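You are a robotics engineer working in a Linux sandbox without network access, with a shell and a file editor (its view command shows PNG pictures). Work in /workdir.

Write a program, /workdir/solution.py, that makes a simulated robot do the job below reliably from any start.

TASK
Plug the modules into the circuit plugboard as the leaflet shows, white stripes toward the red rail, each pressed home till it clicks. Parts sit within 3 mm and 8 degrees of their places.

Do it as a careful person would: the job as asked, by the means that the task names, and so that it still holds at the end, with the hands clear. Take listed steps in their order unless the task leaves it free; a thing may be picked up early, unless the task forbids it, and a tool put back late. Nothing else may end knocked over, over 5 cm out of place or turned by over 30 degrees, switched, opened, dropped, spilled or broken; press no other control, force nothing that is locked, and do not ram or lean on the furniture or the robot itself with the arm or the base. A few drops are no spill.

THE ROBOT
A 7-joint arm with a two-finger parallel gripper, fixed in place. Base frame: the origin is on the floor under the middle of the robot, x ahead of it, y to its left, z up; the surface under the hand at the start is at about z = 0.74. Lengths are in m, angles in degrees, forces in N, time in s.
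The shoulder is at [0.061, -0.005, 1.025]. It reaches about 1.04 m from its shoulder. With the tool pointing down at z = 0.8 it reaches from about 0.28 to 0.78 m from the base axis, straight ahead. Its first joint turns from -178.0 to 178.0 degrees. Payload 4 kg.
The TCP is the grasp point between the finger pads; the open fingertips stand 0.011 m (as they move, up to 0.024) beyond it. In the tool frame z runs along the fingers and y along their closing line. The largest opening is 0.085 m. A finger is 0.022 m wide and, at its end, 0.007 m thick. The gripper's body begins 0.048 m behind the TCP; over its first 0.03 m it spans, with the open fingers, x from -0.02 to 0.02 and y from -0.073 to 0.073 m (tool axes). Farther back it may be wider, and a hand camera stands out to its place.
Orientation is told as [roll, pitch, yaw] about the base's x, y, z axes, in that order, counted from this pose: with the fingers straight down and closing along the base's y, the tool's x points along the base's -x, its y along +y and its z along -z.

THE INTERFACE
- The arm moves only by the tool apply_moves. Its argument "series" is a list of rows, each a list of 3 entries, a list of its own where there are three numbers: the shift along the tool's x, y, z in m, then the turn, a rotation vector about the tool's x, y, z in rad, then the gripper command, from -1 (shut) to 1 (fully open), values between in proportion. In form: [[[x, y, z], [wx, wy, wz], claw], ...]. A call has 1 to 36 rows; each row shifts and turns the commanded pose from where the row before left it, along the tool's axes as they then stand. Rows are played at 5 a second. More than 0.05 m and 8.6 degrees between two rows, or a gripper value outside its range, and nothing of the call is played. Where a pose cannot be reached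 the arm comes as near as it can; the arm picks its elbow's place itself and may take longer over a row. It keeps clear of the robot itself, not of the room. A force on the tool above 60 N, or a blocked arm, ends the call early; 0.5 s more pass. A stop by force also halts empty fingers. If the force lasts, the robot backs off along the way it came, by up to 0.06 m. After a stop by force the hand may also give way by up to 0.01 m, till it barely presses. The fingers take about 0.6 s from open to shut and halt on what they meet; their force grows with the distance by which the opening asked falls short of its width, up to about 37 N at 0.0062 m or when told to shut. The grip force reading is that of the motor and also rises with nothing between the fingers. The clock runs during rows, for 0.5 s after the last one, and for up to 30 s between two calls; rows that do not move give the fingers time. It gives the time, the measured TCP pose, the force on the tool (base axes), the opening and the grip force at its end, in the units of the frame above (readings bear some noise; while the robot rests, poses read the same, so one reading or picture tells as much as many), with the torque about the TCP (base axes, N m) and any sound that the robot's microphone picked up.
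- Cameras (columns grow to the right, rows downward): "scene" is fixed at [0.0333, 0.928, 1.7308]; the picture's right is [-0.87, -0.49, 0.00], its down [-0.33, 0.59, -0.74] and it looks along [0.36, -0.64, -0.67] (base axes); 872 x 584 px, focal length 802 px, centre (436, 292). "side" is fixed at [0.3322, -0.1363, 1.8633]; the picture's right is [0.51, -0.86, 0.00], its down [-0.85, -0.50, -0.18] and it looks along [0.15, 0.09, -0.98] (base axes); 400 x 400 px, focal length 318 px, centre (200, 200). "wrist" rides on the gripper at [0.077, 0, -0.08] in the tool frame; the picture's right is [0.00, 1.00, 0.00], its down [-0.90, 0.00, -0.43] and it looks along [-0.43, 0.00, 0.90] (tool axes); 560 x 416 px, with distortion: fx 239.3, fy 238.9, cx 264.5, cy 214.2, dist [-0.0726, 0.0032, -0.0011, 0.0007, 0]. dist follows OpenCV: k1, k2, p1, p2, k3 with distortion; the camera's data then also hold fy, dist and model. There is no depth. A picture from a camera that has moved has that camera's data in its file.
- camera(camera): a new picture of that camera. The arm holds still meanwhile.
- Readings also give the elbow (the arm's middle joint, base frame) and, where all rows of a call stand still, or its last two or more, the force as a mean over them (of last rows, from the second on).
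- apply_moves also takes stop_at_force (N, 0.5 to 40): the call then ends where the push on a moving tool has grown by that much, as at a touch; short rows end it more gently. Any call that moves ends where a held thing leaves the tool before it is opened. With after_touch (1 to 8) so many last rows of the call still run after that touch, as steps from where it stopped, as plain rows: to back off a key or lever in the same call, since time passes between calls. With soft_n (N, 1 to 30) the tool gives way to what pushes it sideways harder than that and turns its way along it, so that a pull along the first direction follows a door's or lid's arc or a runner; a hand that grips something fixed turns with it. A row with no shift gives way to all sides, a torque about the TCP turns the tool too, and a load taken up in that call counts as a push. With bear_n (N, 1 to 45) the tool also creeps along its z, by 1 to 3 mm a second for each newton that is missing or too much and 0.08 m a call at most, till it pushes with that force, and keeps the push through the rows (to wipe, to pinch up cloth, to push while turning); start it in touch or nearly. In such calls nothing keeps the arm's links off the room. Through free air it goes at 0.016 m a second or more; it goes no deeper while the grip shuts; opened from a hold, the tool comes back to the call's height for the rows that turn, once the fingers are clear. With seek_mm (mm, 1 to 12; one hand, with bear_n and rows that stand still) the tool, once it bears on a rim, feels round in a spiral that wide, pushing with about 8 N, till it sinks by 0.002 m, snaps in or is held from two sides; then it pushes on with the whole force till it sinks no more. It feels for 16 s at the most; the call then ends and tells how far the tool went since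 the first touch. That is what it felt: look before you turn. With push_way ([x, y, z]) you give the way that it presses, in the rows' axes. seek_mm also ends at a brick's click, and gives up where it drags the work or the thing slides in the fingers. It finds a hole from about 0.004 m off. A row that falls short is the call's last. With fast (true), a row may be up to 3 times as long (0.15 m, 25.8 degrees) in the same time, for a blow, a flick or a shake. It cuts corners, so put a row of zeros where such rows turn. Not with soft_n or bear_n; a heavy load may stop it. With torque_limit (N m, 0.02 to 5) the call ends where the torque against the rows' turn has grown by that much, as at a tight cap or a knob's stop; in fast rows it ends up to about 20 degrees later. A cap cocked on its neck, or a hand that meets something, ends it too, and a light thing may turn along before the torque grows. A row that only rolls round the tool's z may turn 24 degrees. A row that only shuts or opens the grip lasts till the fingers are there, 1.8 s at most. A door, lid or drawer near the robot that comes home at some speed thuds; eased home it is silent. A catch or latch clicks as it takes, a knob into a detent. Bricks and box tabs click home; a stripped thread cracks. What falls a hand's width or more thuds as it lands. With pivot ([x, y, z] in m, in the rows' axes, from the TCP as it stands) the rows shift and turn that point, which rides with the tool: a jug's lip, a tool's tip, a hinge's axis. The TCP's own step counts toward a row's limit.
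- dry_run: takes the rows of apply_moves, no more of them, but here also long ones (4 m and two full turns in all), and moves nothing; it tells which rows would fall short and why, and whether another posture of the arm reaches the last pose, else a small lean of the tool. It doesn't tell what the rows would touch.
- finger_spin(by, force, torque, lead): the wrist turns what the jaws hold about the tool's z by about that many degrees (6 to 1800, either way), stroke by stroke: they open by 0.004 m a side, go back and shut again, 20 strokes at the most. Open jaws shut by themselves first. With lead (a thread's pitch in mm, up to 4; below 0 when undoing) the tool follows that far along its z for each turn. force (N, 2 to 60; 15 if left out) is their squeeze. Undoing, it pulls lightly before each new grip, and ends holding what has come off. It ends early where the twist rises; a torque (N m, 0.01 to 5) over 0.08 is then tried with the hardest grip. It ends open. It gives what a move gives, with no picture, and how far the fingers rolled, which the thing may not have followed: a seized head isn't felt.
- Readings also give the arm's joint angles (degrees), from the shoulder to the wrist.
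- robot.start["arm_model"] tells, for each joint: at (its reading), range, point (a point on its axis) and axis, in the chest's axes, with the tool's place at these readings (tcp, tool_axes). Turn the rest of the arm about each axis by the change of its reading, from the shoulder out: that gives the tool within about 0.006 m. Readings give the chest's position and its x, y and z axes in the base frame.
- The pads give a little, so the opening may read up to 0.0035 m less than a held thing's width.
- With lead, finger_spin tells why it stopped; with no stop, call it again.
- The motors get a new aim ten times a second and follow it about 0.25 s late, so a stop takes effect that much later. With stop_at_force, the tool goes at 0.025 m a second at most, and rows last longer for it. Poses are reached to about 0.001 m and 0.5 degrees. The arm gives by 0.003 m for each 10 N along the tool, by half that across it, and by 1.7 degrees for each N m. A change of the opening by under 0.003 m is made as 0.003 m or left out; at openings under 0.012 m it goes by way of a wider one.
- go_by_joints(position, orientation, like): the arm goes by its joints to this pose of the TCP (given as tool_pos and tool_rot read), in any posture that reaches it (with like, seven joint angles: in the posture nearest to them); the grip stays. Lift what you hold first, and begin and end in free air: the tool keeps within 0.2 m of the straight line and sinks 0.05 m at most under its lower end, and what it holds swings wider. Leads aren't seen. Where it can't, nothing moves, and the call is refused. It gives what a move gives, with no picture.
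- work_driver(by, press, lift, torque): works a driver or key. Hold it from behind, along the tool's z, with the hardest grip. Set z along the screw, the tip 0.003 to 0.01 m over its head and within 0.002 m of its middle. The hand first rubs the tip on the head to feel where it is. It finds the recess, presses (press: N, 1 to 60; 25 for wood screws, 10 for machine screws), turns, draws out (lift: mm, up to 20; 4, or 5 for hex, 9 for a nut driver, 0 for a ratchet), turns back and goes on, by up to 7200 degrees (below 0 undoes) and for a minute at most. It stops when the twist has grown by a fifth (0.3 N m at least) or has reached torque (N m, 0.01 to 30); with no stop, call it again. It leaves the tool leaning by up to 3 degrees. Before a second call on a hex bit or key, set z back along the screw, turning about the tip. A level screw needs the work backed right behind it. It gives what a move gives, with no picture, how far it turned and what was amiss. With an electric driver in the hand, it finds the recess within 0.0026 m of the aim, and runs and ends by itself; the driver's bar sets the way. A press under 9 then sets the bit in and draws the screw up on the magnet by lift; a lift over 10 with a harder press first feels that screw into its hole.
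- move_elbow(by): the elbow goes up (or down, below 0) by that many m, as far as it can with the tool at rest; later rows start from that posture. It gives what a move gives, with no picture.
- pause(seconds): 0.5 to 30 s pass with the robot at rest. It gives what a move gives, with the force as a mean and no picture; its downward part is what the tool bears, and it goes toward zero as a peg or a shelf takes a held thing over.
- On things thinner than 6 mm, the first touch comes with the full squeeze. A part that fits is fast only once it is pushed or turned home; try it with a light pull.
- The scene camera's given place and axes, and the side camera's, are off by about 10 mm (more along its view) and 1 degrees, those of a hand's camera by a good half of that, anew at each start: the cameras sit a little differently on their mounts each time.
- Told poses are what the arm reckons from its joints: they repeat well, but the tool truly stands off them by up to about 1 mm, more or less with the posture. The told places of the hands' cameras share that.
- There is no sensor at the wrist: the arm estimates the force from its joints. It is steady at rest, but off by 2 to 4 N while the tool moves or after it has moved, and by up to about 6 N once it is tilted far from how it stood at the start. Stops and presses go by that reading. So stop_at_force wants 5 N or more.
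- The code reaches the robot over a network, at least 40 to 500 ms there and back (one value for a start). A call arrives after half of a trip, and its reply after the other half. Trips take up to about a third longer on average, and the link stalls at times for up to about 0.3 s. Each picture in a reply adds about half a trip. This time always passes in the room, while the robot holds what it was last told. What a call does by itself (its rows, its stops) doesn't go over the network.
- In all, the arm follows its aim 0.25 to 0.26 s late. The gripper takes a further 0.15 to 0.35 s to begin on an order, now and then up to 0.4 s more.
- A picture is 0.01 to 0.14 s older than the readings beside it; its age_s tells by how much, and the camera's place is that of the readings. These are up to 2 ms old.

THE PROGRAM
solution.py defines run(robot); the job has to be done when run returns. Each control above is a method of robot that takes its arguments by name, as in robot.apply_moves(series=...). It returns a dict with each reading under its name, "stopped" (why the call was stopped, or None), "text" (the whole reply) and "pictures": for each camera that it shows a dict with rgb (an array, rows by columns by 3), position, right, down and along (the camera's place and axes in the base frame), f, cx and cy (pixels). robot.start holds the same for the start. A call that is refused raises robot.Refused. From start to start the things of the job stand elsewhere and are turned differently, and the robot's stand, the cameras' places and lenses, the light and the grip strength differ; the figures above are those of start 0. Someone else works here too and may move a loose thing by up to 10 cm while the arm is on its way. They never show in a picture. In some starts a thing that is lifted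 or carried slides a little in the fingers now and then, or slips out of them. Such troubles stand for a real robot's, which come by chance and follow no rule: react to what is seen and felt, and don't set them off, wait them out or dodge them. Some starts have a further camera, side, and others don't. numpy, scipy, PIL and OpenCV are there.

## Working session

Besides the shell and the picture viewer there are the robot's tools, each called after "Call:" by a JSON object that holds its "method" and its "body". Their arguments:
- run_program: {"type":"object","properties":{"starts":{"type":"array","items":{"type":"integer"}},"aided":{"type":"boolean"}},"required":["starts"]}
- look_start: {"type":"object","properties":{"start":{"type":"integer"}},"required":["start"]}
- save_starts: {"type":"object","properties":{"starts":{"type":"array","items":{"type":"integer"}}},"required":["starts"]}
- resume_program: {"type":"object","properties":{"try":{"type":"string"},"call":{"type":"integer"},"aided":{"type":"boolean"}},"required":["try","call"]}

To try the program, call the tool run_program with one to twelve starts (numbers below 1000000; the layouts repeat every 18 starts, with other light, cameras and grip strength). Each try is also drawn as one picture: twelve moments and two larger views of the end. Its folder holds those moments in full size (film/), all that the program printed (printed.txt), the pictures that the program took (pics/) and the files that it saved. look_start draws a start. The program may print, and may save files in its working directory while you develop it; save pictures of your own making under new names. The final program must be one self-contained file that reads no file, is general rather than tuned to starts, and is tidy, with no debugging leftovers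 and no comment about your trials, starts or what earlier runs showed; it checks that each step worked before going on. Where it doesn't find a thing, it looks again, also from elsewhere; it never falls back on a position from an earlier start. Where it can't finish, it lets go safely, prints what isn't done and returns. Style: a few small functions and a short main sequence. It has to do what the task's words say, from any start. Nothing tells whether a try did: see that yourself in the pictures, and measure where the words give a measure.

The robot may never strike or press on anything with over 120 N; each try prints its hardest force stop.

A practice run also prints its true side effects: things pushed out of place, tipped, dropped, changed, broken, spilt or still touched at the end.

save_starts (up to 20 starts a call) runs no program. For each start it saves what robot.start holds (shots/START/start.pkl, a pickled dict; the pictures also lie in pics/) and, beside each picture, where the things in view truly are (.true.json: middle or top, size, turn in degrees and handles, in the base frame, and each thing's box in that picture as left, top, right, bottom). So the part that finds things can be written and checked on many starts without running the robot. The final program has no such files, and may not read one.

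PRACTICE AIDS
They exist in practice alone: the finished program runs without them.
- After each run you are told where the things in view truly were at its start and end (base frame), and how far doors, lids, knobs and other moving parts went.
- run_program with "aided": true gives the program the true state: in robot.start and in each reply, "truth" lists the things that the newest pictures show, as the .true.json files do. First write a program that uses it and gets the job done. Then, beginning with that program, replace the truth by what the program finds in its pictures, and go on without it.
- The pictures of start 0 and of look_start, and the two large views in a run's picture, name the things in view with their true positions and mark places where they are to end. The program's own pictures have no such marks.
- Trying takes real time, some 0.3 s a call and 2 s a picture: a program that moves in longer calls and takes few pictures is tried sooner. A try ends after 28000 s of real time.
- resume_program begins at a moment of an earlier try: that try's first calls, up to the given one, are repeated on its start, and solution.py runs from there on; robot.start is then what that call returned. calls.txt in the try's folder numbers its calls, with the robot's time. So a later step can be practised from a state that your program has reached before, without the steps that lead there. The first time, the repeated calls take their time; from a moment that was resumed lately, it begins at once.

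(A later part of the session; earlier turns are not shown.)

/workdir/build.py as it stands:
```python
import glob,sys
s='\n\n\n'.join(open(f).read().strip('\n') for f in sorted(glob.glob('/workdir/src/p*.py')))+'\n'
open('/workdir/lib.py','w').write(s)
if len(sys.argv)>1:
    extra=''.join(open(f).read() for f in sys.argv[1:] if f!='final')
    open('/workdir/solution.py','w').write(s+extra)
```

Call:
{"method": "run_program", "body": {"starts": [720017,540016,16180,720014]}}

```text
start 720017: the program ran to its end; ended at 1203 s after 676 calls; force stops 1, the hardest at 60 N; side effects: none; picture: runs/043_start720017/film.png
truly, at the start (base frame, m): circuit plugboard middle [0.691, 0.067, 0.755], turned -90.0 degrees; fuse module middle [0.683, 0.507, 0.76], turned 90.0 degrees; link module middle [0.805, -0.13, 0.762], turned -177.0 degrees; link module middle [0.715, -0.185, 0.765], turned -90.0 degrees; blue resistor module middle [0.575, 0.39, 0.766], turned -90.0 degrees; red lamp module middle [0.802, 0.28, 0.76], turned 180.0 degrees; diode module middle [0.474, 0.491, 0.751], turned 103.0 degrees; beige resistor module middle [0.524, -0.13, 0.762], turned 168.0 degrees; yellow lamp module middle [0.575, 0.325, 0.769], turned -90.0 degrees; link module middle [0.645, -0.185, 0.765], turned -90.0 degrees; beige resistor module middle [0.645, 0.564, 0.751], turned 59.0 degrees; green lamp module middle [0.636, -0.375, 0.762], turned -89.0 degrees; diode module middle [0.474, -0.327, 0.751], turned -174.0 degrees; blue resistor module middle [0.575, -0.25, 0.766], turned -90.0 degrees; orange lamp module middle [0.62, 0.275, 0.767], turned 110.0 degrees; right module tray middle [0.665, -0.25, 0.75], turned -90.0 degrees
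truly, at the end (base frame, m): circuit plugboard middle [0.689, 0.066, 0.755], turned -90.0 degrees; fuse module middle [0.749, 0.182, 0.775], turned 90.0 degrees; link module middle [0.748, 0.008, 0.774], turned -90.0 degrees; link module middle [0.748, 0.124, 0.774], turned -90.0 degrees; blue resistor module middle [0.689, -0.05, 0.775], turned 90.0 degrees; red lamp module middle [0.632, 0.125, 0.778], turned -90.0 degrees; diode module middle [0.748, 0.066, 0.775], turned -90.0 degrees; beige resistor module middle [0.689, 0.008, 0.775], turned 90.0 degrees; yellow lamp module middle [0.632, 0.067, 0.778], turned -90.0 degrees; link module middle [0.691, 0.182, 0.774], turned -90.0 degrees; beige resistor module middle [0.69, 0.066, 0.775], turned -90.0 degrees; green lamp module middle [0.632, 0.009, 0.778], turned -90.0 degrees; diode module middle [0.747, -0.05, 0.775], turned -90.0 degrees; blue resistor module middle [0.69, 0.124, 0.775], turned -90.0 degrees; orange lamp module middle [0.631, -0.049, 0.778], turned -90.0 degrees
All modules are plugged in and sit home.

start 540016: the program ran to its end; ended at 979 s after 620 calls; force stops 0; side effects: none; picture: runs/043_start540016/film.png
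truly, at the start (base frame, m): circuit plugboard middle [0.615, -0.011, 0.755], turned -90.0 degrees; fuse module middle [0.781, 0.183, 0.758], turned 174.0 degrees; link module middle [0.634, -0.468, 0.761], turned -90.0 degrees; link module middle [0.665, -0.285, 0.765], turned -90.0 degrees; blue resistor module middle [0.525, 0.29, 0.766], turned -90.0 degrees; red lamp module middle [0.665, 0.225, 0.769], turned -90.0 degrees; diode module middle [0.379, 0.405, 0.758], turned 76.0 degrees; beige resistor module middle [0.525, -0.285, 0.766], turned 90.0 degrees; yellow lamp module middle [0.525, 0.225, 0.769], turned -90.0 degrees; link module middle [0.595, -0.285, 0.765], turned -90.0 degrees; beige resistor module middle [0.685, 0.45, 0.751], turned 159.0 degrees; green lamp module middle [0.566, -0.236, 0.767], turned 82.0 degrees; diode module middle [0.525, -0.415, 0.766], turned -90.0 degrees; blue resistor module middle [0.525, -0.35, 0.766], turned -90.0 degrees; orange lamp module middle [0.606, 0.405, 0.759], turned 90.0 degrees; right module tray middle [0.615, -0.35, 0.75], turned -90.0 degrees
truly, at the end (base frame, m): circuit plugboard middle [0.612, -0.013, 0.755], turned -90.0 degrees; fuse module middle [0.67, 0.104, 0.775], turned 90.0 degrees; link module middle [0.671, -0.07, 0.774], turned 90.0 degrees; link module middle [0.67, 0.046, 0.774], turned -90.0 degrees; blue resistor module middle [0.612, 0.045, 0.775], turned -90.0 degrees; red lamp module middle [0.554, 0.045, 0.778], turned -90.0 degrees; diode module middle [0.671, -0.128, 0.775], turned -90.0 degrees; beige resistor module middle [0.612, -0.013, 0.775], turned -90.0 degrees; yellow lamp module middle [0.554, -0.013, 0.778], turned -90.0 degrees; link module middle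 [0.612, 0.103, 0.774], turned 90.0 degrees; beige resistor module middle [0.613, -0.071, 0.775], turned -90.0 degrees; green lamp module middle [0.554, -0.071, 0.779], turned -90.0 degrees; diode module middle [0.67, -0.012, 0.775], turned -90.0 degrees; blue resistor module middle [0.613, -0.129, 0.775], turned -90.0 degrees; orange lamp module middle [0.555, -0.129, 0.778], turned -90.0 degrees; left module tray middle [0.615, 0.289, 0.75], turned -90.0 degrees
All modules are plugged in and sit home.

start 16180: the program ran to its end; ended at 954 s after 603 calls; force stops 0; side effects: none; picture: runs/043_start16180/film.png
truly, at the start (base frame, m): circuit plugboard middle [0.615, -0.011, 0.755], turned -90.0 degrees; fuse module middle [0.781, 0.183, 0.758], turned 174.0 degrees; link module middle [0.634, -0.468, 0.761], turned -90.0 degrees; link module middle [0.665, -0.285, 0.765], turned -90.0 degrees; blue resistor module middle [0.525, 0.29, 0.766], turned -90.0 degrees; red lamp module middle [0.665, 0.225, 0.769], turned -90.0 degrees; diode module middle [0.379, 0.405, 0.758], turned 76.0 degrees; beige resistor module middle [0.525, -0.285, 0.766], turned 90.0 degrees; yellow lamp module middle [0.525, 0.225, 0.769], turned -90.0 degrees; link module middle [0.595, -0.285, 0.765], turned -90.0 degrees; beige resistor module middle [0.685, 0.45, 0.751], turned 159.0 degrees; green lamp module middle [0.566, -0.236, 0.767], turned 82.0 degrees; diode module middle [0.525, -0.415, 0.766], turned -90.0 degrees; blue resistor module middle [0.525, -0.35, 0.766], turned -90.0 degrees; orange lamp module middle [0.606, 0.406, 0.759], turned 90.0 degrees
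truly, at the end (base frame, m): circuit plugboard middle [0.613, -0.011, 0.755], turned -90.0 degrees; fuse module middle [0.671, 0.105, 0.775], turned 90.0 degrees; link module middle [0.671, -0.069, 0.774], turned 90.0 degrees; link module middle [0.613, 0.105, 0.774], turned -90.0 degrees; blue resistor module middle [0.613, -0.127, 0.775], turned 90.0 degrees; red lamp module middle [0.555, 0.046, 0.778], turned -90.0 degrees; diode module middle [0.671, -0.127, 0.775], turned -90.0 degrees; beige resistor module middle [0.613, -0.011, 0.775], turned 90.0 degrees; yellow lamp module middle [0.555, -0.012, 0.778], turned -90.0 degrees; link module middle [0.671, 0.047, 0.774], turned -90.0 degrees; beige resistor module middle [0.613, -0.069, 0.775], turned -90.0 degrees; green lamp module middle [0.555, -0.07, 0.778], turned -90.0 degrees; diode module middle [0.671, -0.011, 0.775], turned -90.0 degrees; blue resistor module middle [0.613, 0.047, 0.775], turned -90.0 degrees; orange lamp module middle [0.555, -0.128, 0.778], turned -90.0 degrees; left module tray middle [0.615, 0.29, 0.75], turned -90.0 degrees
All modules are plugged in and sit home.

start 720014: the program ran to its end; ended at 1061 s after 616 calls; force stops 0; side effects: none; picture: runs/043_start720014/film.png
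truly, at the start (base frame, m): circuit plugboard middle [0.606, -0.006, 0.755], turned -10.0 degrees; fuse module middle [0.595, 0.275, 0.766], turned -90.0 degrees; link module middle [0.577, -0.19, 0.764], turned 18.0 degrees; link module middle [0.665, -0.235, 0.765], turned -90.0 degrees; blue resistor module middle [0.525, 0.34, 0.766], turned -90.0 degrees; red lamp module middle [0.571, 0.226, 0.768], turned 170.0 degrees; diode module middle [0.408, 0.44, 0.751], turned 81.0 degrees; beige resistor module middle [0.396, -0.368, 0.751], turned -114.0 degrees; yellow lamp module middle [0.525, 0.275, 0.769], turned -90.0 degrees; link module middle [0.595, -0.235, 0.765], turned -90.0 degrees; beige resistor module middle [0.684, 0.525, 0.758], turned -43.0 degrees; green lamp module middle [0.675, -0.45, 0.752], turned -123.0 degrees; diode module middle [0.525, -0.365, 0.766], turned -90.0 degrees; blue resistor module middle [0.525, -0.3, 0.766], turned -90.0 degrees; orange lamp module middle [0.595, 0.34, 0.769], turned -90.0 degrees; left module tray middle [0.615, 0.34, 0.75], turned -90.0 degrees
truly, at the end (base frame, m): circuit plugboard middle [0.606, -0.006, 0.755], turned -10.0 degrees; fuse module middle [0.501, 0.07, 0.775], turned -10.0 degrees; link module middle [0.558, 0.061, 0.774], turned 170.0 degrees; link module middle [0.491, 0.013, 0.774], turned 170.0 degrees; blue resistor module middle [0.549, 0.004, 0.775], turned 170.0 degrees; red lamp module middle [0.539, -0.054, 0.778], turned -10.0 degrees; diode module middle [0.73, 0.032, 0.775], turned -10.0 degrees; beige resistor module middle [0.606, -0.006, 0.775], turned -10.0 degrees; yellow lamp module middle [0.596, -0.064, 0.778], turned -10.0 degrees; link module middle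 [0.673, 0.042, 0.774], turned -10.0 degrees; beige resistor module middle [0.663, -0.016, 0.775], turned -10.0 degrees; green lamp module middle [0.653, -0.073, 0.778], turned -10.0 degrees; diode module middle [0.615, 0.051, 0.775], turned -10.0 degrees; blue resistor module middle [0.72, -0.025, 0.775], turned -10.0 degrees; orange lamp module middle [0.711, -0.082, 0.778], turned -10.0 degrees; right module tray middle [0.615, -0.3, 0.75], turned -90.0 degrees
All modules are plugged in and sit home.
```

```bash
cd /workdir && for r in runs/043_*; do python3 summ.py $r | grep -E "^##|SETBACK|NOSNAP|h\(|fuse c7|PRESS" | cut -c1-200; done; grep -B3 -A6 "above 60\|60 N" runs/043_start720017/log.txt | cut -c1-200 | head -30
```

```text
## runs/043_start16180
2.fuse c71 t121: m91 T38L18 >table122L28 m88 T38L30 >slotL60 h(0,1,5°) snap m60
11.link c341 t557: m92 T38f4.3 >table90 m99 T38L30 >slotL60 h(-2,4,2°) NOSNAP h m89(z6.3) PRESS+snap m81
12.orange c398 t658: m85 T38 >trayL60 h NOSNAP h m96 T22 >slot h snap m95
## runs/043_start540016
2.fuse c71 t120: m100 T38L18(ev32) >table122L28 m88 T38L30 >slotL60 h(3,4,26°) h(-4,-3,26°) NOSNAP h m79(z4.7) PRESS+snap m38
9.green c288 t472: m113 T38 >slot h NOSNAP+snap m109
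11.link c360 t615: m87 T38f4.3 >table90 m105 T38L30 >slotL60 h NOSNAP h m108(z4.6) PRESS+snap m86
## runs/043_start720014
1.link c45 t58: m93 T22 >slot h(-3,1,1°) snap m86
2.fuse c71 t135: m84 T22 >slot h snap m62
3.red c97 t177: m110 T22 >slot h(-2,2,4°) snap m106
4.blue c123 t226: m76 T22 >slot h(-3,4,0°) snap m93
5.link c149 t274: m93 T22(ev39) >slot h(-3,3,3°) snap m73
9.green c292 t529: m100 T42f7.1L17 >table90L21 m102 T38L30 >trayL60 h NOSNAP h m101 T22 >slot h snap m103
14.diode c482 t867: m101 T38L30 >trayL60 h NOSNAP h m108 T22 >slot h snap m98
## runs/043_start720017
2.fuse c71 t130: m86 T40f6.1L16 >table90 m92 T38L30 >slotL60 h(5,1,25°) h(-7,1,24°) snap m64
7.beige c224 t400: m89 T38L20 >table122 m80 T38L31 >slotL60 h NOSNAP h m86(z5.1) PRESS+snap m79
9.green c325 t584: m100 T38L30 >trayL60 h h m90 T22 >slot h NOSNAP h m106(z4.9) PRESS+snap m93
11.link c431 t798: m95 T40f4.9 >table90 m90 T38L51(ev37) >slotL40 h NOSNAP h m94(z4.9) PRESS+snap m66
12.orange c490 t928: m105 T38 >slot h(-1,3,0°) snap m91
measure calls 263-269 pics 65-66 cpu 1.0 beige resistor [0.6916 0.0674 0.7846] yaw 91 tilt 0 ev [86, 89] off slot [0.8 0.1 5.1]
press_home call 269 PRESS
    272 t485 7 {'stop_at_force': 6} [0.6916 0.0674 0.8194] F [-1.6, 0.7, -0.1] gap 0.0129 0.3 stopped in row 7: the force on the tool changed by as much as was asked; the commanded pose now lies on th
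    273 t488 20 {'bear_n': 45, 'soft_n': 3} [0.6916 0.0677 0.8141] F [-2.3, -0.1, 3.3] gap 0.0129 0.2 stopped in row 6: the force on the tool passed its limit at 60 N (the readings are from after the 
    274 t492 20 {'bear_n': 2, 'soft_n': 3} [0.6921 0.068  0.8141] F [-0.6, 0.3, 2.7] gap 0.0129 0.0   
    277 t496 2 {} [0.6892 0.068  0.8341] F [-0.8, 1.5, 1.1] gap 0.0847 0.1   
measure calls 275-281 pics 67-68 cpu 1.0 beige resistor [0.691  0.0674 0.7799] yaw -89 tilt 0 ev [79, 97] off slot [0.3 0.  0.3]
plug_in call 281 ======== step 8 diode t=499
measure calls 281-287 pics 69-70 cpu 0.9 diode [0.4727 0.4966 0.7507] yaw 54 tilt 90 ev [102, 106] off slot [-276.   429.3  -28.9]
take call 287 w0.038 flaw 0.7 L10 at [0.472  0.5001 0.7707]
```

```bash
cd /workdir && grep -A16 "call 418 ====" runs/042_start720014/log.txt | cut -c1-230; grep "beige resistor \[" runs/042_start720014/log.txt | tail -3 | cut -c1-200
```

```text
plug_in call 418 ======== step 10 beige resistor t=744
measure calls 418-424 pics 103-104 cpu 1.0 beige resistor [0.3809 0.0938 0.7595] yaw -176 tilt 92 ev [64, 71] off slot [-280.3  110.7  -20.9]
take call 424 w0.022 flaw 2.1 L42 at [0.379  0.112  0.7802]
    428 t795 7 {'stop_at_force': 8} [0.3786 0.1118 0.7801] F [1.4, -2.0, -1.2] gap 0.0361 0.0   
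    429 t797 2 {} [0.3784 0.1116 0.7801] F [1.1, -2.1, -0.8] gap 0.0221 49.5   
    430 t799 5 {} [0.3791 0.1118 0.8153] F [1.1, -3.3, -4.6] gap 0.0221 50.1   
take calls 424-430 pics 105-105 cpu 0.1 ev [34]
put call 430 goal [ 0.6613 -0.0169  0.7804] tilt 0 L50 tool [0.6648 0.0039 0.7982]
    432 t807 32 {} [0.6649 0.0043 0.8323] F [0.3, -5.0, -2.3] gap 0.0221 49.8   
measure_in_hand calls 432-433 pics 106-106 cpu 0.2 slid [ 0.1 -0.  -0.7] 1.7 board moved [0.9 0.  0. ] [ 0.6614 -0.0162  0.8151] yaw -10 tilt 2
    434 t809 4 {'stop_at_force': 12} [0.6658 0.0028 0.8172] F [-1.1, -2.4, -3.7] gap 0.0221 49.8   
    435 t811 10 {'stop_at_force': 6} [0.6651 0.0037 0.8105] F [1.0, -3.3, -0.7] gap 0.0221 49.6 stopped in row 5: the force on the tool changed by as much as was asked; the commanded pose now lies on the ro  
lower calls 433-435 pics 107-106 cpu 0.0 height 12.2
    436 t816 3 {'bear_n': 42, 'seek_mm': 4} [0.6662 0.0051 0.7979] F [-3.4, -0.4, 2.5] gap 0.0221 49.9 stopped in row 3: it sank and bears again, or is held from two sides; the commanded pose is now the measured o snap [0.0009, 0.
    437 t818 2 {} [0.6661 0.0051 0.7979] F [-0.1, -1.9, 0.1] gap 0.0356 0.0   
measure calls 438-444 pics 107-108 cpu 1.0 beige resistor [ 0.6613 -0.0157  0.7809] yaw 170 tilt 0 ev [92, 106] off slot [0.  1.1 0.4]
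plug_in call 444 ======== step 11 link t=826
measure calls 438-444 pics 107-108 cpu 1.0 beige resistor [ 0.6613 -0.0157  0.7809] yaw 170 tilt 0 ev [92, 106] off slot [0.  1.1 0.4]
measure calls 611-617 pics 149-150 cpu 1.0 beige resistor [ 0.6614 -0.016   0.7812] yaw -9 tilt 0 ev [84, 79] off slot [-0.1  0.4  0.7]
measure calls 629-635 pics 155-156 cpu 1.2 beige resistor [ 0.6042 -0.0079  0.7801] yaw -9 tilt 0 ev [89, 88] off slot [-0.1 -1.1 -0.4]
```

```bash
cd /workdir && cp -r src src_bak10 && python3 build.py final && cmp lib.py solution.py && echo same; awk 'length>120' solution.py; grep -nE "open\(|pickle|truth|harness|TODO|debug" solution.py; python3 -m pyflakes solution.py 2>&1 | head; wc -l solution.py; sed -n 1,30p solution.py; cp solution.py solution_final_candidate3.py
```

```text
same
322:    def open(self, opening):
1471:    arm.open(roomiest_opening(arm.tool, module.hold.widths, bench.obstacles(module)))
python3.13: No module named pyflakes
1690 solution.py
"""Plugs the modules of the lamp circuit into the plugboard, in the leaflet's order.

The wrist camera is calibrated on the board's sockets; then board, trays, leaflet and modules are
located. Each module is measured from close by, turned upright (by way of the table or a tray where
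one grip won't do), measured again in the hand, felt into its sockets and pressed till it clicks.
Any setback leads to a new look round. At the end every module is checked once more.
"""
import collections
import contextlib
import functools
import itertools
from dataclasses import dataclass, field

import cv2
import numpy as np
from scipy import ndimage
from scipy.optimize import least_squares
from scipy.spatial import cKDTree
from scipy.spatial.transform import Rotation

# The leaflet's steps. Columns count from the battery, rows from the red rail.
Step = collections.namedtuple("Step", "kind column row")
CIRCUIT = [Step(*step) for step in (
    ("link", 0, 1), ("fuse", 0, 0),
    ("red lamp", 1, 2), ("blue resistor", 1, 1), ("link", 1, 0),
    ("yellow lamp", 2, 2), ("beige resistor", 2, 1), ("diode", 2, 0),
    ("green lamp", 3, 2), ("beige resistor", 3, 1), ("link", 3, 0),
    ("orange lamp", 4, 2), ("blue resistor", 4, 1), ("diode", 4, 0),
)]
```

Call:
{"method": "run_program", "body": {"starts": [900000,900001,900002,900003,900004,900005,900006,900007,900008]}}

```text
start 900000: the program ran to its end; ended at 921 s after 610 calls; force stops 0; side effects: none; picture: runs/044_start900000/film.png
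truly, at the start (base frame, m): circuit plugboard middle [0.622, -0.017, 0.755], turned -88.0 degrees; fuse module middle [0.595, 0.225, 0.766], turned -90.0 degrees; link module middle [0.595, -0.35, 0.765], turned -90.0 degrees; link module middle [0.568, -0.205, 0.759], turned 172.0 degrees; blue resistor module middle [0.476, 0.393, 0.764], turned 174.0 degrees; red lamp module middle [0.778, 0.239, 0.755], turned 0.0 degrees; diode module middle [0.525, 0.355, 0.766], turned -90.0 degrees; beige resistor module middle [0.514, -0.212, 0.752], turned 85.0 degrees; yellow lamp module middle [0.525, 0.225, 0.769], turned -90.0 degrees; link module middle [0.605, -0.471, 0.756], turned -96.0 degrees; beige resistor module middle [0.668, 0.406, 0.764], turned 112.0 degrees; green lamp module middle [0.595, -0.415, 0.769], turned 90.0 degrees; diode module middle [0.525, -0.415, 0.766], turned -90.0 degrees; blue resistor module middle [0.525, -0.35, 0.766], turned -90.0 degrees; orange lamp module middle [0.631, 0.483, 0.751], turned 48.0 degrees
truly, at the end (base frame, m): circuit plugboard middle [0.622, -0.017, 0.755], turned -88.0 degrees; fuse module middle [0.677, 0.101, 0.775], turned -88.0 degrees; link module middle [0.619, 0.099, 0.774], turned -88.0 degrees; link module middle [0.679, 0.043, 0.775], turned -88.0 degrees; blue resistor module middle [0.626, -0.133, 0.775], turned -88.0 degrees; red lamp module middle [0.563, 0.039, 0.778], turned -88.0 degrees; diode module middle [0.684, -0.131, 0.775], turned -88.0 degrees; beige resistor module middle [0.624, -0.075, 0.775], turned -88.0 degrees; yellow lamp module middle [0.564, -0.019, 0.778], turned -88.0 degrees; link module middle [0.682, -0.073, 0.774], turned -88.0 degrees; beige resistor module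 middle [0.622, -0.017, 0.775], turned 92.0 degrees; green lamp module middle [0.566, -0.077, 0.778], turned -88.0 degrees; diode module middle [0.68, -0.015, 0.775], turned -88.0 degrees; blue resistor module middle [0.621, 0.041, 0.775], turned 92.0 degrees; orange lamp module middle [0.568, -0.135, 0.778], turned -88.0 degrees; left module tray middle [0.615, 0.29, 0.75], turned -90.0 degrees
Step 12: the orange lamp isn't under the fingers.
All modules are plugged in and sit home.

start 900001: the program ran to its end; ended at 836 s after 586 calls; force stops 0; side effects: none; picture: runs/044_start900001/film.png
truly, at the start (base frame, m): circuit plugboard middle [0.615, -0.04, 0.755], turned -91.0 degrees; fuse module middle [0.785, 0.188, 0.758], turned -1.0 degrees; link module middle [0.776, -0.306, 0.76], turned 180.0 degrees; link module middle [0.665, -0.285, 0.765], turned -90.0 degrees; blue resistor module middle [0.497, 0.399, 0.765], turned -10.0 degrees; red lamp module middle [0.665, 0.225, 0.769], turned -90.0 degrees; diode module middle [0.525, 0.355, 0.766], turned -90.0 degrees; beige resistor module middle [0.376, -0.216, 0.751], turned -176.0 degrees; yellow lamp module middle [0.525, 0.225, 0.769], turned -90.0 degrees; link module middle [0.595, -0.285, 0.765], turned -90.0 degrees; beige resistor module middle [0.669, 0.413, 0.762], turned -90.0 degrees; green lamp module middle [0.577, -0.49, 0.752], turned -88.0 degrees; diode module middle [0.525, -0.415, 0.766], turned -90.0 degrees; blue resistor module middle [0.525, -0.35, 0.766], turned -90.0 degrees; orange lamp module middle [0.595, 0.29, 0.769], turned -90.0 degrees; right module tray middle [0.615, -0.35, 0.75], turned -90.0 degrees
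truly, at the end (base frame, m): circuit plugboard middle [0.612, -0.042, 0.755], turned -92.0 degrees; fuse module middle [0.674, 0.072, 0.775], turned 88.0 degrees; link module middle [0.667, -0.102, 0.775], turned 88.0 degrees; link module middle [0.616, 0.074, 0.774], turned -92.0 degrees; blue resistor module middle [0.608, -0.158, 0.775], turned 88.0 degrees; red lamp module middle [0.556, 0.018, 0.778], turned -92.0 degrees; diode module middle [0.666, -0.16, 0.775], turned -92.0 degrees; beige resistor module middle [0.61, -0.1, 0.775], turned -92.0 degrees; yellow lamp module middle [0.554, -0.04, 0.778], turned -92.0 degrees; link module middle [0.672, 0.014, 0.774], turned 88.0 degrees; beige resistor module middle [0.612, -0.042, 0.775], turned -92.0 degrees; green lamp module middle [0.552, -0.098, 0.778], turned -92.0 degrees; diode module middle [0.67, -0.044, 0.775], turned -92.0 degrees; blue resistor module middle [0.614, 0.016, 0.775], turned -92.0 degrees; orange lamp module middle [0.55, -0.156, 0.778], turned -92.0 degrees; left module tray middle [0.615, 0.29, 0.75], turned -90.0 degrees
All modules are plugged in and sit home.

start 900002: the program ran to its end; ended at 1189 s after 715 calls; force stops 0; side effects: none; picture: runs/044_start900002/film.png
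truly, at the start (base frame, m): circuit plugboard middle [0.683, 0.024, 0.755], turned -95.0 degrees; fuse module middle [0.647, 0.287, 0.766], turned -91.0 degrees; link module middle [0.645, -0.3, 0.765], turned -90.0 degrees; link module middle [0.827, -0.264, 0.752], turned -4.0 degrees; blue resistor module middle [0.579, 0.354, 0.766], turned -91.0 degrees; red lamp module middle [0.635, 0.237, 0.76], turned -92.0 degrees; diode module middle [0.568, 0.47, 0.756], turned 100.0 degrees; beige resistor module middle [0.442, -0.42, 0.751], turned 169.0 degrees; yellow lamp module middle [0.577, 0.289, 0.769], turned -91.0 degrees; link module middle [0.655, -0.15, 0.759], turned 150.0 degrees; beige resistor module middle [0.65, 0.417, 0.766], turned 89.0 degrees; green lamp module middle [0.606, -0.415, 0.767], turned 58.0 degrees; diode module middle [0.575, -0.365, 0.766], turned -90.0 degrees; blue resistor module middle [0.489, -0.359, 0.751], turned 101.0 degrees; orange lamp module middle [0.678, 0.468, 0.76], turned 89.0 degrees; right module tray middle [0.665, -0.3, 0.75], turned -90.0 degrees
truly, at the end (base frame, m): circuit plugboard middle [0.682, 0.024, 0.755], turned -95.0 degrees; fuse module middle [0.75, 0.135, 0.775], turned -95.0 degrees; link module middle [0.692, 0.139, 0.774], turned -95.0 degrees; link module middle [0.745, 0.077, 0.774], turned -95.0 degrees; blue resistor module middle [0.687, 0.082, 0.775], turned 85.0 degrees; red lamp module middle [0.63, 0.086, 0.778], turned -95.0 degrees; diode module middle [0.731, -0.096, 0.775], turned -95.0 degrees; beige resistor module middle [0.678, -0.034, 0.775], turned 85.0 degrees; yellow lamp module middle [0.625, 0.029, 0.778], turned -95.0 degrees; link module middle [0.736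, -0.039, 0.774], turned -95.0 degrees; beige resistor module middle [0.683, 0.024, 0.775], turned -95.0 degrees; green lamp module middle [0.62, -0.029, 0.778], turned -95.0 degrees; diode module middle [0.741, 0.019, 0.775], turned -95.0 degrees; blue resistor module middle [0.673, -0.092, 0.775], turned -95.0 degrees; orange lamp module middle [0.616, -0.087, 0.778], turned -95.0 degrees; left module tray middle [0.669, 0.352, 0.75], turned -91.0 degrees
Step 10: no beige resistor is to be seen.
Step 10: the move ended early: stopped in row 4: the held thing left the tool.
All modules are plugged in and sit home.

start 900003: the program ran to its end; ended at 946 s after 619 calls; force stops 2, the hardest at 60 N; side effects: none; picture: runs/044_start900003/film.png
truly, at the start (base frame, m): circuit plugboard middle [0.678, 0.011, 0.755], turned -95.0 degrees; fuse module middle [0.652, 0.26, 0.766], turned -91.0 degrees; link module middle [0.645, -0.3, 0.765], turned -90.0 degrees; link module middle [0.715, -0.235, 0.765], turned -90.0 degrees; blue resistor module middle [0.582, 0.325, 0.766], turned -91.0 degrees; red lamp module middle [0.722, 0.259, 0.769], turned -91.0 degrees; diode module middle [0.551, 0.448, 0.762], turned 89.0 degrees; beige resistor module middle [0.457, -0.17, 0.751], turned 65.0 degrees; yellow lamp module middle [0.582, 0.26, 0.769], turned -91.0 degrees; link module middle [0.843, -0.254, 0.758], turned 180.0 degrees; beige resistor module middle [0.698, 0.491, 0.758], turned -111.0 degrees; green lamp module middle [0.658, -0.419, 0.761], turned 90.0 degrees; diode module middle [0.575, -0.365, 0.766], turned -90.0 degrees; blue resistor module middle [0.575, -0.3, 0.766], turned -90.0 degrees; orange lamp module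 middle [0.652, 0.325, 0.769], turned -91.0 degrees
truly, at the end (base frame, m): circuit plugboard middle [0.678, 0.011, 0.755], turned -94.0 degrees; fuse module middle [0.744, 0.123, 0.775], turned -94.0 degrees; link module middle [0.687, 0.127, 0.774], turned -94.0 degrees; link module middle [0.74, 0.065, 0.774], turned -94.0 degrees; blue resistor module middle [0.669, -0.104, 0.775], turned 86.0 degrees; red lamp module middle [0.624, 0.073, 0.778], turned -94.0 degrees; diode module middle [0.727, -0.109, 0.775], turned -94.0 degrees; beige resistor module middle [0.678, 0.011, 0.775], turned -94.0 degrees; yellow lamp module middle [0.62, 0.016, 0.778], turned -94.0 degrees; link module middle [0.732, -0.051, 0.775], turned -94.0 degrees; beige resistor module middle [0.674, -0.047, 0.775], turned -94.0 degrees; green lamp module middle [0.616, -0.042, 0.778], turned -94.0 degrees; diode module middle [0.736, 0.007, 0.775], turned -94.0 degrees; blue resistor module middle [0.682, 0.069, 0.775], turned -94.0 degrees; orange lamp module middle [0.612, -0.1, 0.778], turned -94.0 degrees; left module tray middle [0.672, 0.324, 0.75], turned -91.0 degrees
All modules are plugged in and sit home.

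start 900004: the program ran to its end; ended at 1056 s after 655 calls; force stops 2, the hardest at 60 N; side effects: none; picture: runs/044_start900004/film.png
truly, at the start (base frame, m): circuit plugboard middle [0.684, 0.025, 0.755], turned -88.0 degrees; fuse module middle [0.645, 0.275, 0.766], turned -90.0 degrees; link module middle [0.645, -0.3, 0.765], turned -90.0 degrees; link module middle [0.641, -0.158, 0.758], turned -90.0 degrees; blue resistor module middle [0.575, 0.34, 0.766], turned -90.0 degrees; red lamp module middle [0.715, 0.275, 0.769], turned -90.0 degrees; diode module middle [0.597, 0.457, 0.756], turned 100.0 degrees; beige resistor module middle [0.505, -0.164, 0.752], turned 97.0 degrees; yellow lamp module middle [0.575, 0.275, 0.769], turned -90.0 degrees; link module middle [0.645, -0.235, 0.765], turned -90.0 degrees; beige resistor module middle [0.681, 0.456, 0.764], turned -79.0 degrees; green lamp module middle [0.689, -0.416, 0.76], turned -90.0 degrees; diode module middle [0.575, -0.365, 0.766], turned -90.0 degrees; blue resistor module middle [0.575, -0.3, 0.766], turned -90.0 degrees; orange lamp module middle [0.804, 0.301, 0.768], turned 114.0 degrees; right module tray middle [0.665, -0.3, 0.75], turned -90.0 degrees
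truly, at the end (base frame, m): circuit plugboard middle [0.678, 0.023, 0.755], turned -89.0 degrees; fuse module middle [0.734, 0.14, 0.775], turned -89.0 degrees; link module middle [0.676, 0.139, 0.774], turned -89.0 degrees; link module middle [0.738, -0.034, 0.774], turned -89.0 degrees; blue resistor module middle [0.677, 0.081, 0.775], turned -89.0 degrees; red lamp module middle [0.619, 0.079, 0.778], turned -89.0 degrees; diode module middle [0.74, -0.092, 0.775], turned -89.0 degrees; beige resistor module middle [0.68, -0.035, 0.775], turned -89.0 degrees; yellow lamp module middle [0.621, 0.021, 0.778], turned -89.0 degrees; link module middle [0.735, 0.082, 0.774], turned -89.0 degrees; beige resistor module middle [0.679, 0.023, 0.775], turned -89.0 degrees; green lamp module middle [0.622, -0.037, 0.778], turned -89.0 degrees; diode module middle [0.737, 0.024, 0.775], turned -89.0 degrees; blue resistor module middle [0.682, -0.093, 0.775], turned 91.0 degrees; orange lamp module middle [0.624, -0.095, 0.778], turned -89.0 degrees; left module tray middle [0.665, 0.339, 0.75], turned -90.0 degrees
All modules are plugged in and sit home.

start 900005: the program ran to its end; ended at 926 s after 639 calls; force stops 0; side effects: none; picture: runs/044_start900005/film.png
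truly, at the start (base frame, m): circuit plugboard middle [0.615, 0.02, 0.755], turned -90.0 degrees; fuse module middle [0.595, 0.275, 0.766], turned -90.0 degrees; link module middle [0.595, -0.3, 0.765], turned -90.0 degrees; link module middle [0.665, -0.235, 0.765], turned -90.0 degrees; blue resistor module middle [0.525, 0.34, 0.766], turned -90.0 degrees; red lamp module middle [0.665, 0.275, 0.769], turned -90.0 degrees; diode module middle [0.525, 0.405, 0.766], turned -90.0 degrees; beige resistor module middle [0.492, -0.191, 0.757], turned -76.0 degrees; yellow lamp module middle [0.525, 0.275, 0.769], turned -90.0 degrees; link module middle [0.581, -0.162, 0.752], turned 98.0 degrees; beige resistor module middle [0.781, 0.3, 0.758], turned 177.0 degrees; green lamp module middle [0.664, -0.453, 0.751], turned 16.0 degrees; diode module middle [0.525, -0.365, 0.766], turned -90.0 degrees; blue resistor module middle [0.525, -0.3, 0.766], turned -90.0 degrees; orange lamp module middle [0.546, 0.196, 0.757], turned -28.0 degrees; right module tray middle [0.615, -0.3, 0.75], turned -90.0 degrees
truly, at the end (base frame, m): circuit plugboard middle [0.613, 0.019, 0.755], turned -90.0 degrees; fuse module middle [0.672, 0.135, 0.775], turned -90.0 degrees; link module middle [0.614, 0.135, 0.774], turned 90.0 degrees; link module middle [0.672, 0.077, 0.774], turned -90.0 degrees; blue resistor module middle [0.612, -0.097, 0.775], turned -90.0 degrees; red lamp module middle [0.556, 0.078, 0.778], turned -90.0 degrees; diode module middle [0.671, 0.019, 0.775], turned -90.0 degrees; beige resistor module middle [0.613, 0.019, 0.775], turned -90.0 degrees; yellow lamp module middle [0.555, 0.02, 0.778], turned -90.0 degrees; link module middle [0.671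, -0.039, 0.774], turned -90.0 degrees; beige resistor module middle [0.613, -0.039, 0.775], turned 90.0 degrees; green lamp module middle [0.555, -0.038, 0.778], turned -90.0 degrees; diode module middle [0.67, -0.097, 0.775], turned -90.0 degrees; blue resistor module middle [0.614, 0.077, 0.775], turned -90.0 degrees; orange lamp module middle [0.554, -0.096, 0.778], turned -90.0 degrees; left module tray middle [0.615, 0.34, 0.75], turned -90.0 degrees
All modules are plugged in and sit home.

start 900006: the program ran to its end; ended at 983 s after 697 calls; force stops 0; side effects: none; picture: runs/044_start900006/film.png
truly, at the start (base frame, m): circuit plugboard middle [0.626, 0.011, 0.755], turned -91.0 degrees; fuse module middle [0.595, 0.275, 0.766], turned -90.0 degrees; link module middle [0.595, -0.3, 0.765], turned -90.0 degrees; link module middle [0.778, -0.225, 0.759], turned -180.0 degrees; blue resistor module middle [0.519, 0.458, 0.756], turned -157.0 degrees; red lamp module middle [0.582, 0.194, 0.752], turned -91.0 degrees; diode module middle [0.403, 0.447, 0.751], turned -156.0 degrees; beige resistor module middle [0.475, -0.133, 0.758], turned 111.0 degrees; yellow lamp module middle [0.525, 0.275, 0.769], turned -90.0 degrees; link module middle [0.595, -0.235, 0.765], turned -90.0 degrees; beige resistor module middle [0.599, 0.463, 0.762], turned -89.0 degrees; green lamp module middle [0.629, -0.411, 0.768], turned 170.0 degrees; diode module middle [0.525, -0.365, 0.766], turned -90.0 degrees; blue resistor module middle [0.525, -0.3, 0.766], turned -90.0 degrees; orange lamp module middle [0.595, 0.34, 0.769], turned -90.0 degrees
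truly, at the end (base frame, m): circuit plugboard middle [0.626, 0.012, 0.755], turned -91.0 degrees; fuse module middle [0.687, 0.126, 0.775], turned -91.0 degrees; link module middle [0.686, 0.068, 0.774], turned -91.0 degrees; link module middle [0.683, -0.048, 0.774], turned 89.0 degrees; blue resistor module middle [0.623, -0.104, 0.775], turned -91.0 degrees; red lamp module middle [0.57, 0.071, 0.778], turned -91.0 degrees; diode module middle [0.681, -0.106, 0.775], turned -91.0 degrees; beige resistor module middle [0.625, -0.046, 0.775], turned -91.0 degrees; yellow lamp module middle [0.568, 0.013, 0.778], turned -91.0 degrees; link module middle [0.629, 0.128, 0.774], turned -91.0 degrees; beige resistor module middle [0.626, 0.012, 0.775], turned -91.0 degrees; green lamp module middle [0.567, -0.045, 0.778], turned -91.0 degrees; diode module middle [0.684, 0.01, 0.775], turned -91.0 degrees; blue resistor module middle [0.628, 0.07, 0.775], turned -91.0 degrees; orange lamp module middle [0.565, -0.103, 0.778], turned -91.0 degrees; left module tray middle [0.615, 0.339, 0.75], turned -90.0 degrees
Step 14: the move ended early: stopped in row 8: the held thing left the tool.
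All modules are plugged in and sit home.

start 900007: the program ran to its end; ended at 855 s after 609 calls; force stops 0; side effects: none; picture: runs/044_start900007/film.png
truly, at the start (base frame, m): circuit plugboard middle [0.601, 0.068, 0.755], turned -91.0 degrees; fuse module middle [0.595, 0.325, 0.766], turned -90.0 degrees; link module middle [0.765, -0.185, 0.762], turned -180.0 degrees; link module middle [0.665, -0.185, 0.765], turned -90.0 degrees; blue resistor module middle [0.525, 0.39, 0.766], turned -90.0 degrees; red lamp module middle [0.785, 0.304, 0.757], turned -15.0 degrees; diode module middle [0.471, 0.499, 0.764], turned 160.0 degrees; beige resistor module middle [0.525, -0.185, 0.766], turned 90.0 degrees; yellow lamp module middle [0.525, 0.325, 0.769], turned -90.0 degrees; link module middle [0.552, -0.135, 0.76], turned 90.0 degrees; beige resistor module middle [0.624, 0.503, 0.757], turned 88.0 degrees; green lamp module middle [0.587, -0.417, 0.76], turned -38.0 degrees; diode module middle [0.525, -0.315, 0.766], turned -90.0 degrees; blue resistor module middle [0.525, -0.25, 0.766], turned -90.0 degrees; orange lamp module middle [0.595, 0.39, 0.769], turned -90.0 degrees; left module tray middle [0.615, 0.39, 0.75], turned -90.0 degrees
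truly, at the end (base frame, m): circuit plugboard middle [0.601, 0.068, 0.755], turned -91.0 degrees; fuse module middle [0.662, 0.183, 0.775], turned -91.0 degrees; link module middle [0.658, 0.009, 0.774], turned 89.0 degrees; link module middle [0.604, 0.184, 0.774], turned -91.0 degrees; blue resistor module middle [0.603, 0.126, 0.775], turned 89.0 degrees; red lamp module middle [0.545, 0.128, 0.778], turned -91.0 degrees; diode module middle [0.656, -0.049, 0.775], turned -91.0 degrees; beige resistor module middle [0.601, 0.068, 0.775], turned 89.0 degrees; yellow lamp module middle [0.543, 0.07, 0.778], turned -91.0 degrees; link module middle [0.661, 0.125, 0.775], turned 89.0 degrees; beige resistor module middle [0.6, 0.01, 0.775], turned 89.0 degrees; green lamp module middle [0.542, 0.012, 0.778], turned -91.0 degrees; diode module middle [0.659, 0.067, 0.775], turned -91.0 degrees; blue resistor module middle [0.598, -0.048, 0.775], turned 89.0 degrees; orange lamp module middle [0.54, -0.046, 0.778], turned -91.0 degrees; left module tray middle [0.615, 0.39, 0.75], turned -90.0 degrees
All modules are plugged in and sit home.

start 900008: the program ran to its end; ended at 1072 s after 737 calls; force stops 0; side effects: none; picture: runs/044_start900008/film.png
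truly, at the start (base frame, m): circuit plugboard middle [0.647, 0.023, 0.755], turned -87.0 degrees; fuse module middle [0.604, 0.274, 0.766], turned -89.0 degrees; link module middle [0.614, -0.412, 0.757], turned 91.0 degrees; link module middle [0.598, -0.185, 0.76], turned -90.0 degrees; blue resistor module middle [0.533, 0.338, 0.766], turned -89.0 degrees; red lamp module middle [0.674, 0.275, 0.769], turned -89.0 degrees; diode module middle [0.532, 0.403, 0.766], turned -89.0 degrees; beige resistor module middle [0.481, -0.462, 0.759], turned 168.0 degrees; yellow lamp module middle [0.534, 0.273, 0.769], turned -89.0 degrees; link module middle [0.595, -0.235, 0.765], turned -90.0 degrees; beige resistor module middle [0.596, 0.475, 0.76], turned 91.0 degrees; green lamp module middle [0.782, -0.227, 0.756], turned 0.0 degrees; diode module middle [0.525, -0.365, 0.766], turned -90.0 degrees; blue resistor module middle [0.413, -0.371, 0.751], turned -177.0 degrees; orange lamp module middle [0.603, 0.339, 0.769], turned -89.0 degrees; left module tray middle [0.623, 0.34, 0.75], turned -89.0 degrees
truly, at the end (base frame, m): circuit plugboard middle [0.647, 0.023, 0.755], turned -87.0 degrees; fuse module middle [0.7, 0.142, 0.775], turned -87.0 degrees; link module middle [0.703, 0.084, 0.775], turned -87.0 degrees; link module middle [0.708, -0.032, 0.774], turned -87.0 degrees; blue resistor module middle [0.645, 0.081, 0.775], turned -87.0 degrees; red lamp module middle [0.587, 0.078, 0.778], turned -87.0 degrees; diode module middle [0.711, -0.09, 0.775], turned -87.0 degrees; beige resistor module middle [0.648, 0.023, 0.775], turned 93.0 degrees; yellow lamp module middle [0.59, 0.02, 0.778], turned -87.0 degrees; link module middle [0.642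, 0.139, 0.774], turned -87.0 degrees; beige resistor module middle [0.65, -0.035, 0.775], turned -87.0 degrees; green lamp module middle [0.592, -0.038, 0.778], turned -87.0 degrees; diode module middle [0.706, 0.026, 0.775], turned -87.0 degrees; blue resistor module middle [0.653, -0.093, 0.775], turned -87.0 degrees; orange lamp module middle [0.595, -0.095, 0.778], turned -87.0 degrees; left module tray middle [0.623, 0.339, 0.75], turned -89.0 degrees
truly, parts that move: sandwich press switch turns from -7 (shut) to 7 (open) degrees: -7 at the start, -7 to -7 on the way, -7 at the end
Step 10: no beige resistor is to be seen.
Step 10: the beige resistor isn't under the fingers.
Step 10: the beige resistor isn't where it was.
All modules are plugged in and sit home.
```

```bash
cd /workdir && cmp solution.py solution_final_candidate3.py && echo unchanged; ls runs | tail -11; cat judge.py
```

```text
unchanged
043_start720014
043_start720017
044_start900000
044_start900001
044_start900002
044_start900003
044_start900004
044_start900005
044_start900006
044_start900007
044_start900008
"""Judges true end states typed in from a run's reply: board, then the 14 modules in the reply's order."""
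import sys,numpy as np
from lib import CIRCUIT
KINDS=["fuse","link","link","blue resistor","red lamp","diode","beige resistor","yellow lamp","link","beige resistor","green lamp","diode","blue resistor","orange lamp"]
for line in open(sys.argv[1]):
    name,rest=line.split(':'); rows=np.array([[float(v) for v in r.split()] for r in rest.split(';')])
    b=rows[0]; a=np.radians(b[3]); R=np.array([[np.cos(a),-np.sin(a)],[np.sin(a),np.cos(a)]])
    left=list(CIRCUIT); worst=[0,0,0]
    for k,r in zip(KINDS,rows[1:]):
        p=(r[:2]-b[:2])@R
        d=lambda s:np.hypot(p[0]-(s.column-2)*58,p[1]-(1-s.row)*58)
        s=min([s for s in left if s.kind==k],key=d); left.remove(s)
        per=360 if k=='diode' or 'lamp' in k else 180
        z=778.2 if 'lamp' in k else 774.4 if k=='link' else 775
        worst=np.maximum(worst,[d(s),abs((r[3]-b[3]+per/2)%per-per/2),abs(r[2]-z)])
    print(name,'slots left',len(left),'worst: %.1f mm, %.0f deg, height %.1f mm'%tuple(worst))
```

```bash
cd /workdir && cat > end044.txt <<'E'
900000:622 -17 755 -88;677 101 775 -88;619 99 774 -88;679 43 775 -88;626 -133 775 -88;563 39 778 -88;684 -131 775 -88;624 -75 775 -88;564 -19 778 -88;682 -73 774 -88;622 -17 775 92;566 -77 778 -88;680 -15 775 -88;621 41 775 92;568 -135 778 -88
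900001:612 -42 755 -92;674 72 775 88;667 -102 775 88;616 74 774 -92;608 -158 775 88;556 18 778 -92;666 -160 775 -92;610 -100 775 -92;554 -40 778 -92;672 14 774 88;612 -42 775 -92;552 -98 778 -92;670 -44 775 -92;614 16 775 -92;550 -156 778 -92
900002:682 24 755 -95;750 135 775 -95;692 139 774 -95;745 77 774 -95;687 82 775 85;630 86 778 -95;731 -96 775 -95;678 -34 775 85;625 29 778 -95;736 -39 774 -95;683 24 775 -95;620 -29 778 -95;741 19 775 -95;673 -92 775 -95;616 -87 778 -95
900003:678 11 755 -94;744 123 775 -94;687 127 774 -94;740 65 774 -94;669 -104 775 86;624 73 778 -94;727 -109 775 -94;678 11 775 -94;620 16 778 -94;732 -51 775 -94;674 -47 775 -94;616 -42 778 -94;736 7 775 -94;682 69 775 -94;612 -100 778 -94
900004:678 23 755 -89;734 140 775 -89;676 139 774 -89;738 -34 774 -89;677 81 775 -89;619 79 778 -89;740 -92 775 -89;680 -35 775 -89;621 21 778 -89;735 82 774 -89;679 23 775 -89;622 -37 778 -89;737 24 775 -89;682 -93 775 91;624 -95 778 -89
900005:613 19 755 -90;672 135 775 -90;614 135 774 90;672 77 774 -90;612 -97 775 -90;556 78 778 -90;671 19 775 -90;613 19 775 -90;555 20 778 -90;671 -39 774 -90;613 -39 775 90;555 -38 778 -90;670 -97 775 -90;614 77 775 -90;554 -96 778 -90
900006:626 12 755 -91;687 126 775 -91;686 68 774 -91;683 -48 774 89;623 -104 775 -91;570 71 778 -91;681 -106 775 -91;625 -46 775 -91;568 13 778 -91;629 128 774 -91;626 12 775 -91;567 -45 778 -91;684 10 775 -91;628 70 775 -91;565 -103 778 -91
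900007:601 68 755 -91;662 183 775 -91;658 9 774 89;604 184 774 -91;603 126 775 89;545 128 778 -91;656 -49 775 -91;601 68 775 89;543 70 778 -91;661 125 775 89;600 10 775 89;542 12 778 -91;659 67 775 -91;598 -48 775 89;540 -46 778 -91
900008:647 23 755 -87;700 142 775 -87;703 84 775 -87;708 -32 774 -87;645 81 775 -87;587 78 778 -87;711 -90 775 -87;648 23 775 93;590 20 778 -87;642 139 774 -87;650 -35 775 -87;592 -38 778 -87;706 26 775 -87;653 -93 775 -87;595 -95 778 -87
E
python3 judge.py end044.txt
```

```text
900000 slots left 0 worst: 1.1 mm, 0 deg, height 0.6 mm
900001 slots left 0 worst: 0.9 mm, 0 deg, height 0.6 mm
900002 slots left 0 worst: 2.0 mm, 0 deg, height 0.4 mm
900003 slots left 0 worst: 1.2 mm, 0 deg, height 0.6 mm
900004 slots left 0 worst: 2.2 mm, 0 deg, height 0.4 mm
900005 slots left 0 worst: 1.4 mm, 0 deg, height 0.4 mm
900006 slots left 0 worst: 1.4 mm, 0 deg, height 0.4 mm
900007 slots left 0 worst: 1.4 mm, 0 deg, height 0.6 mm
900008 slots left 0 worst: 1.2 mm, 0 deg, height 0.6 mm
```

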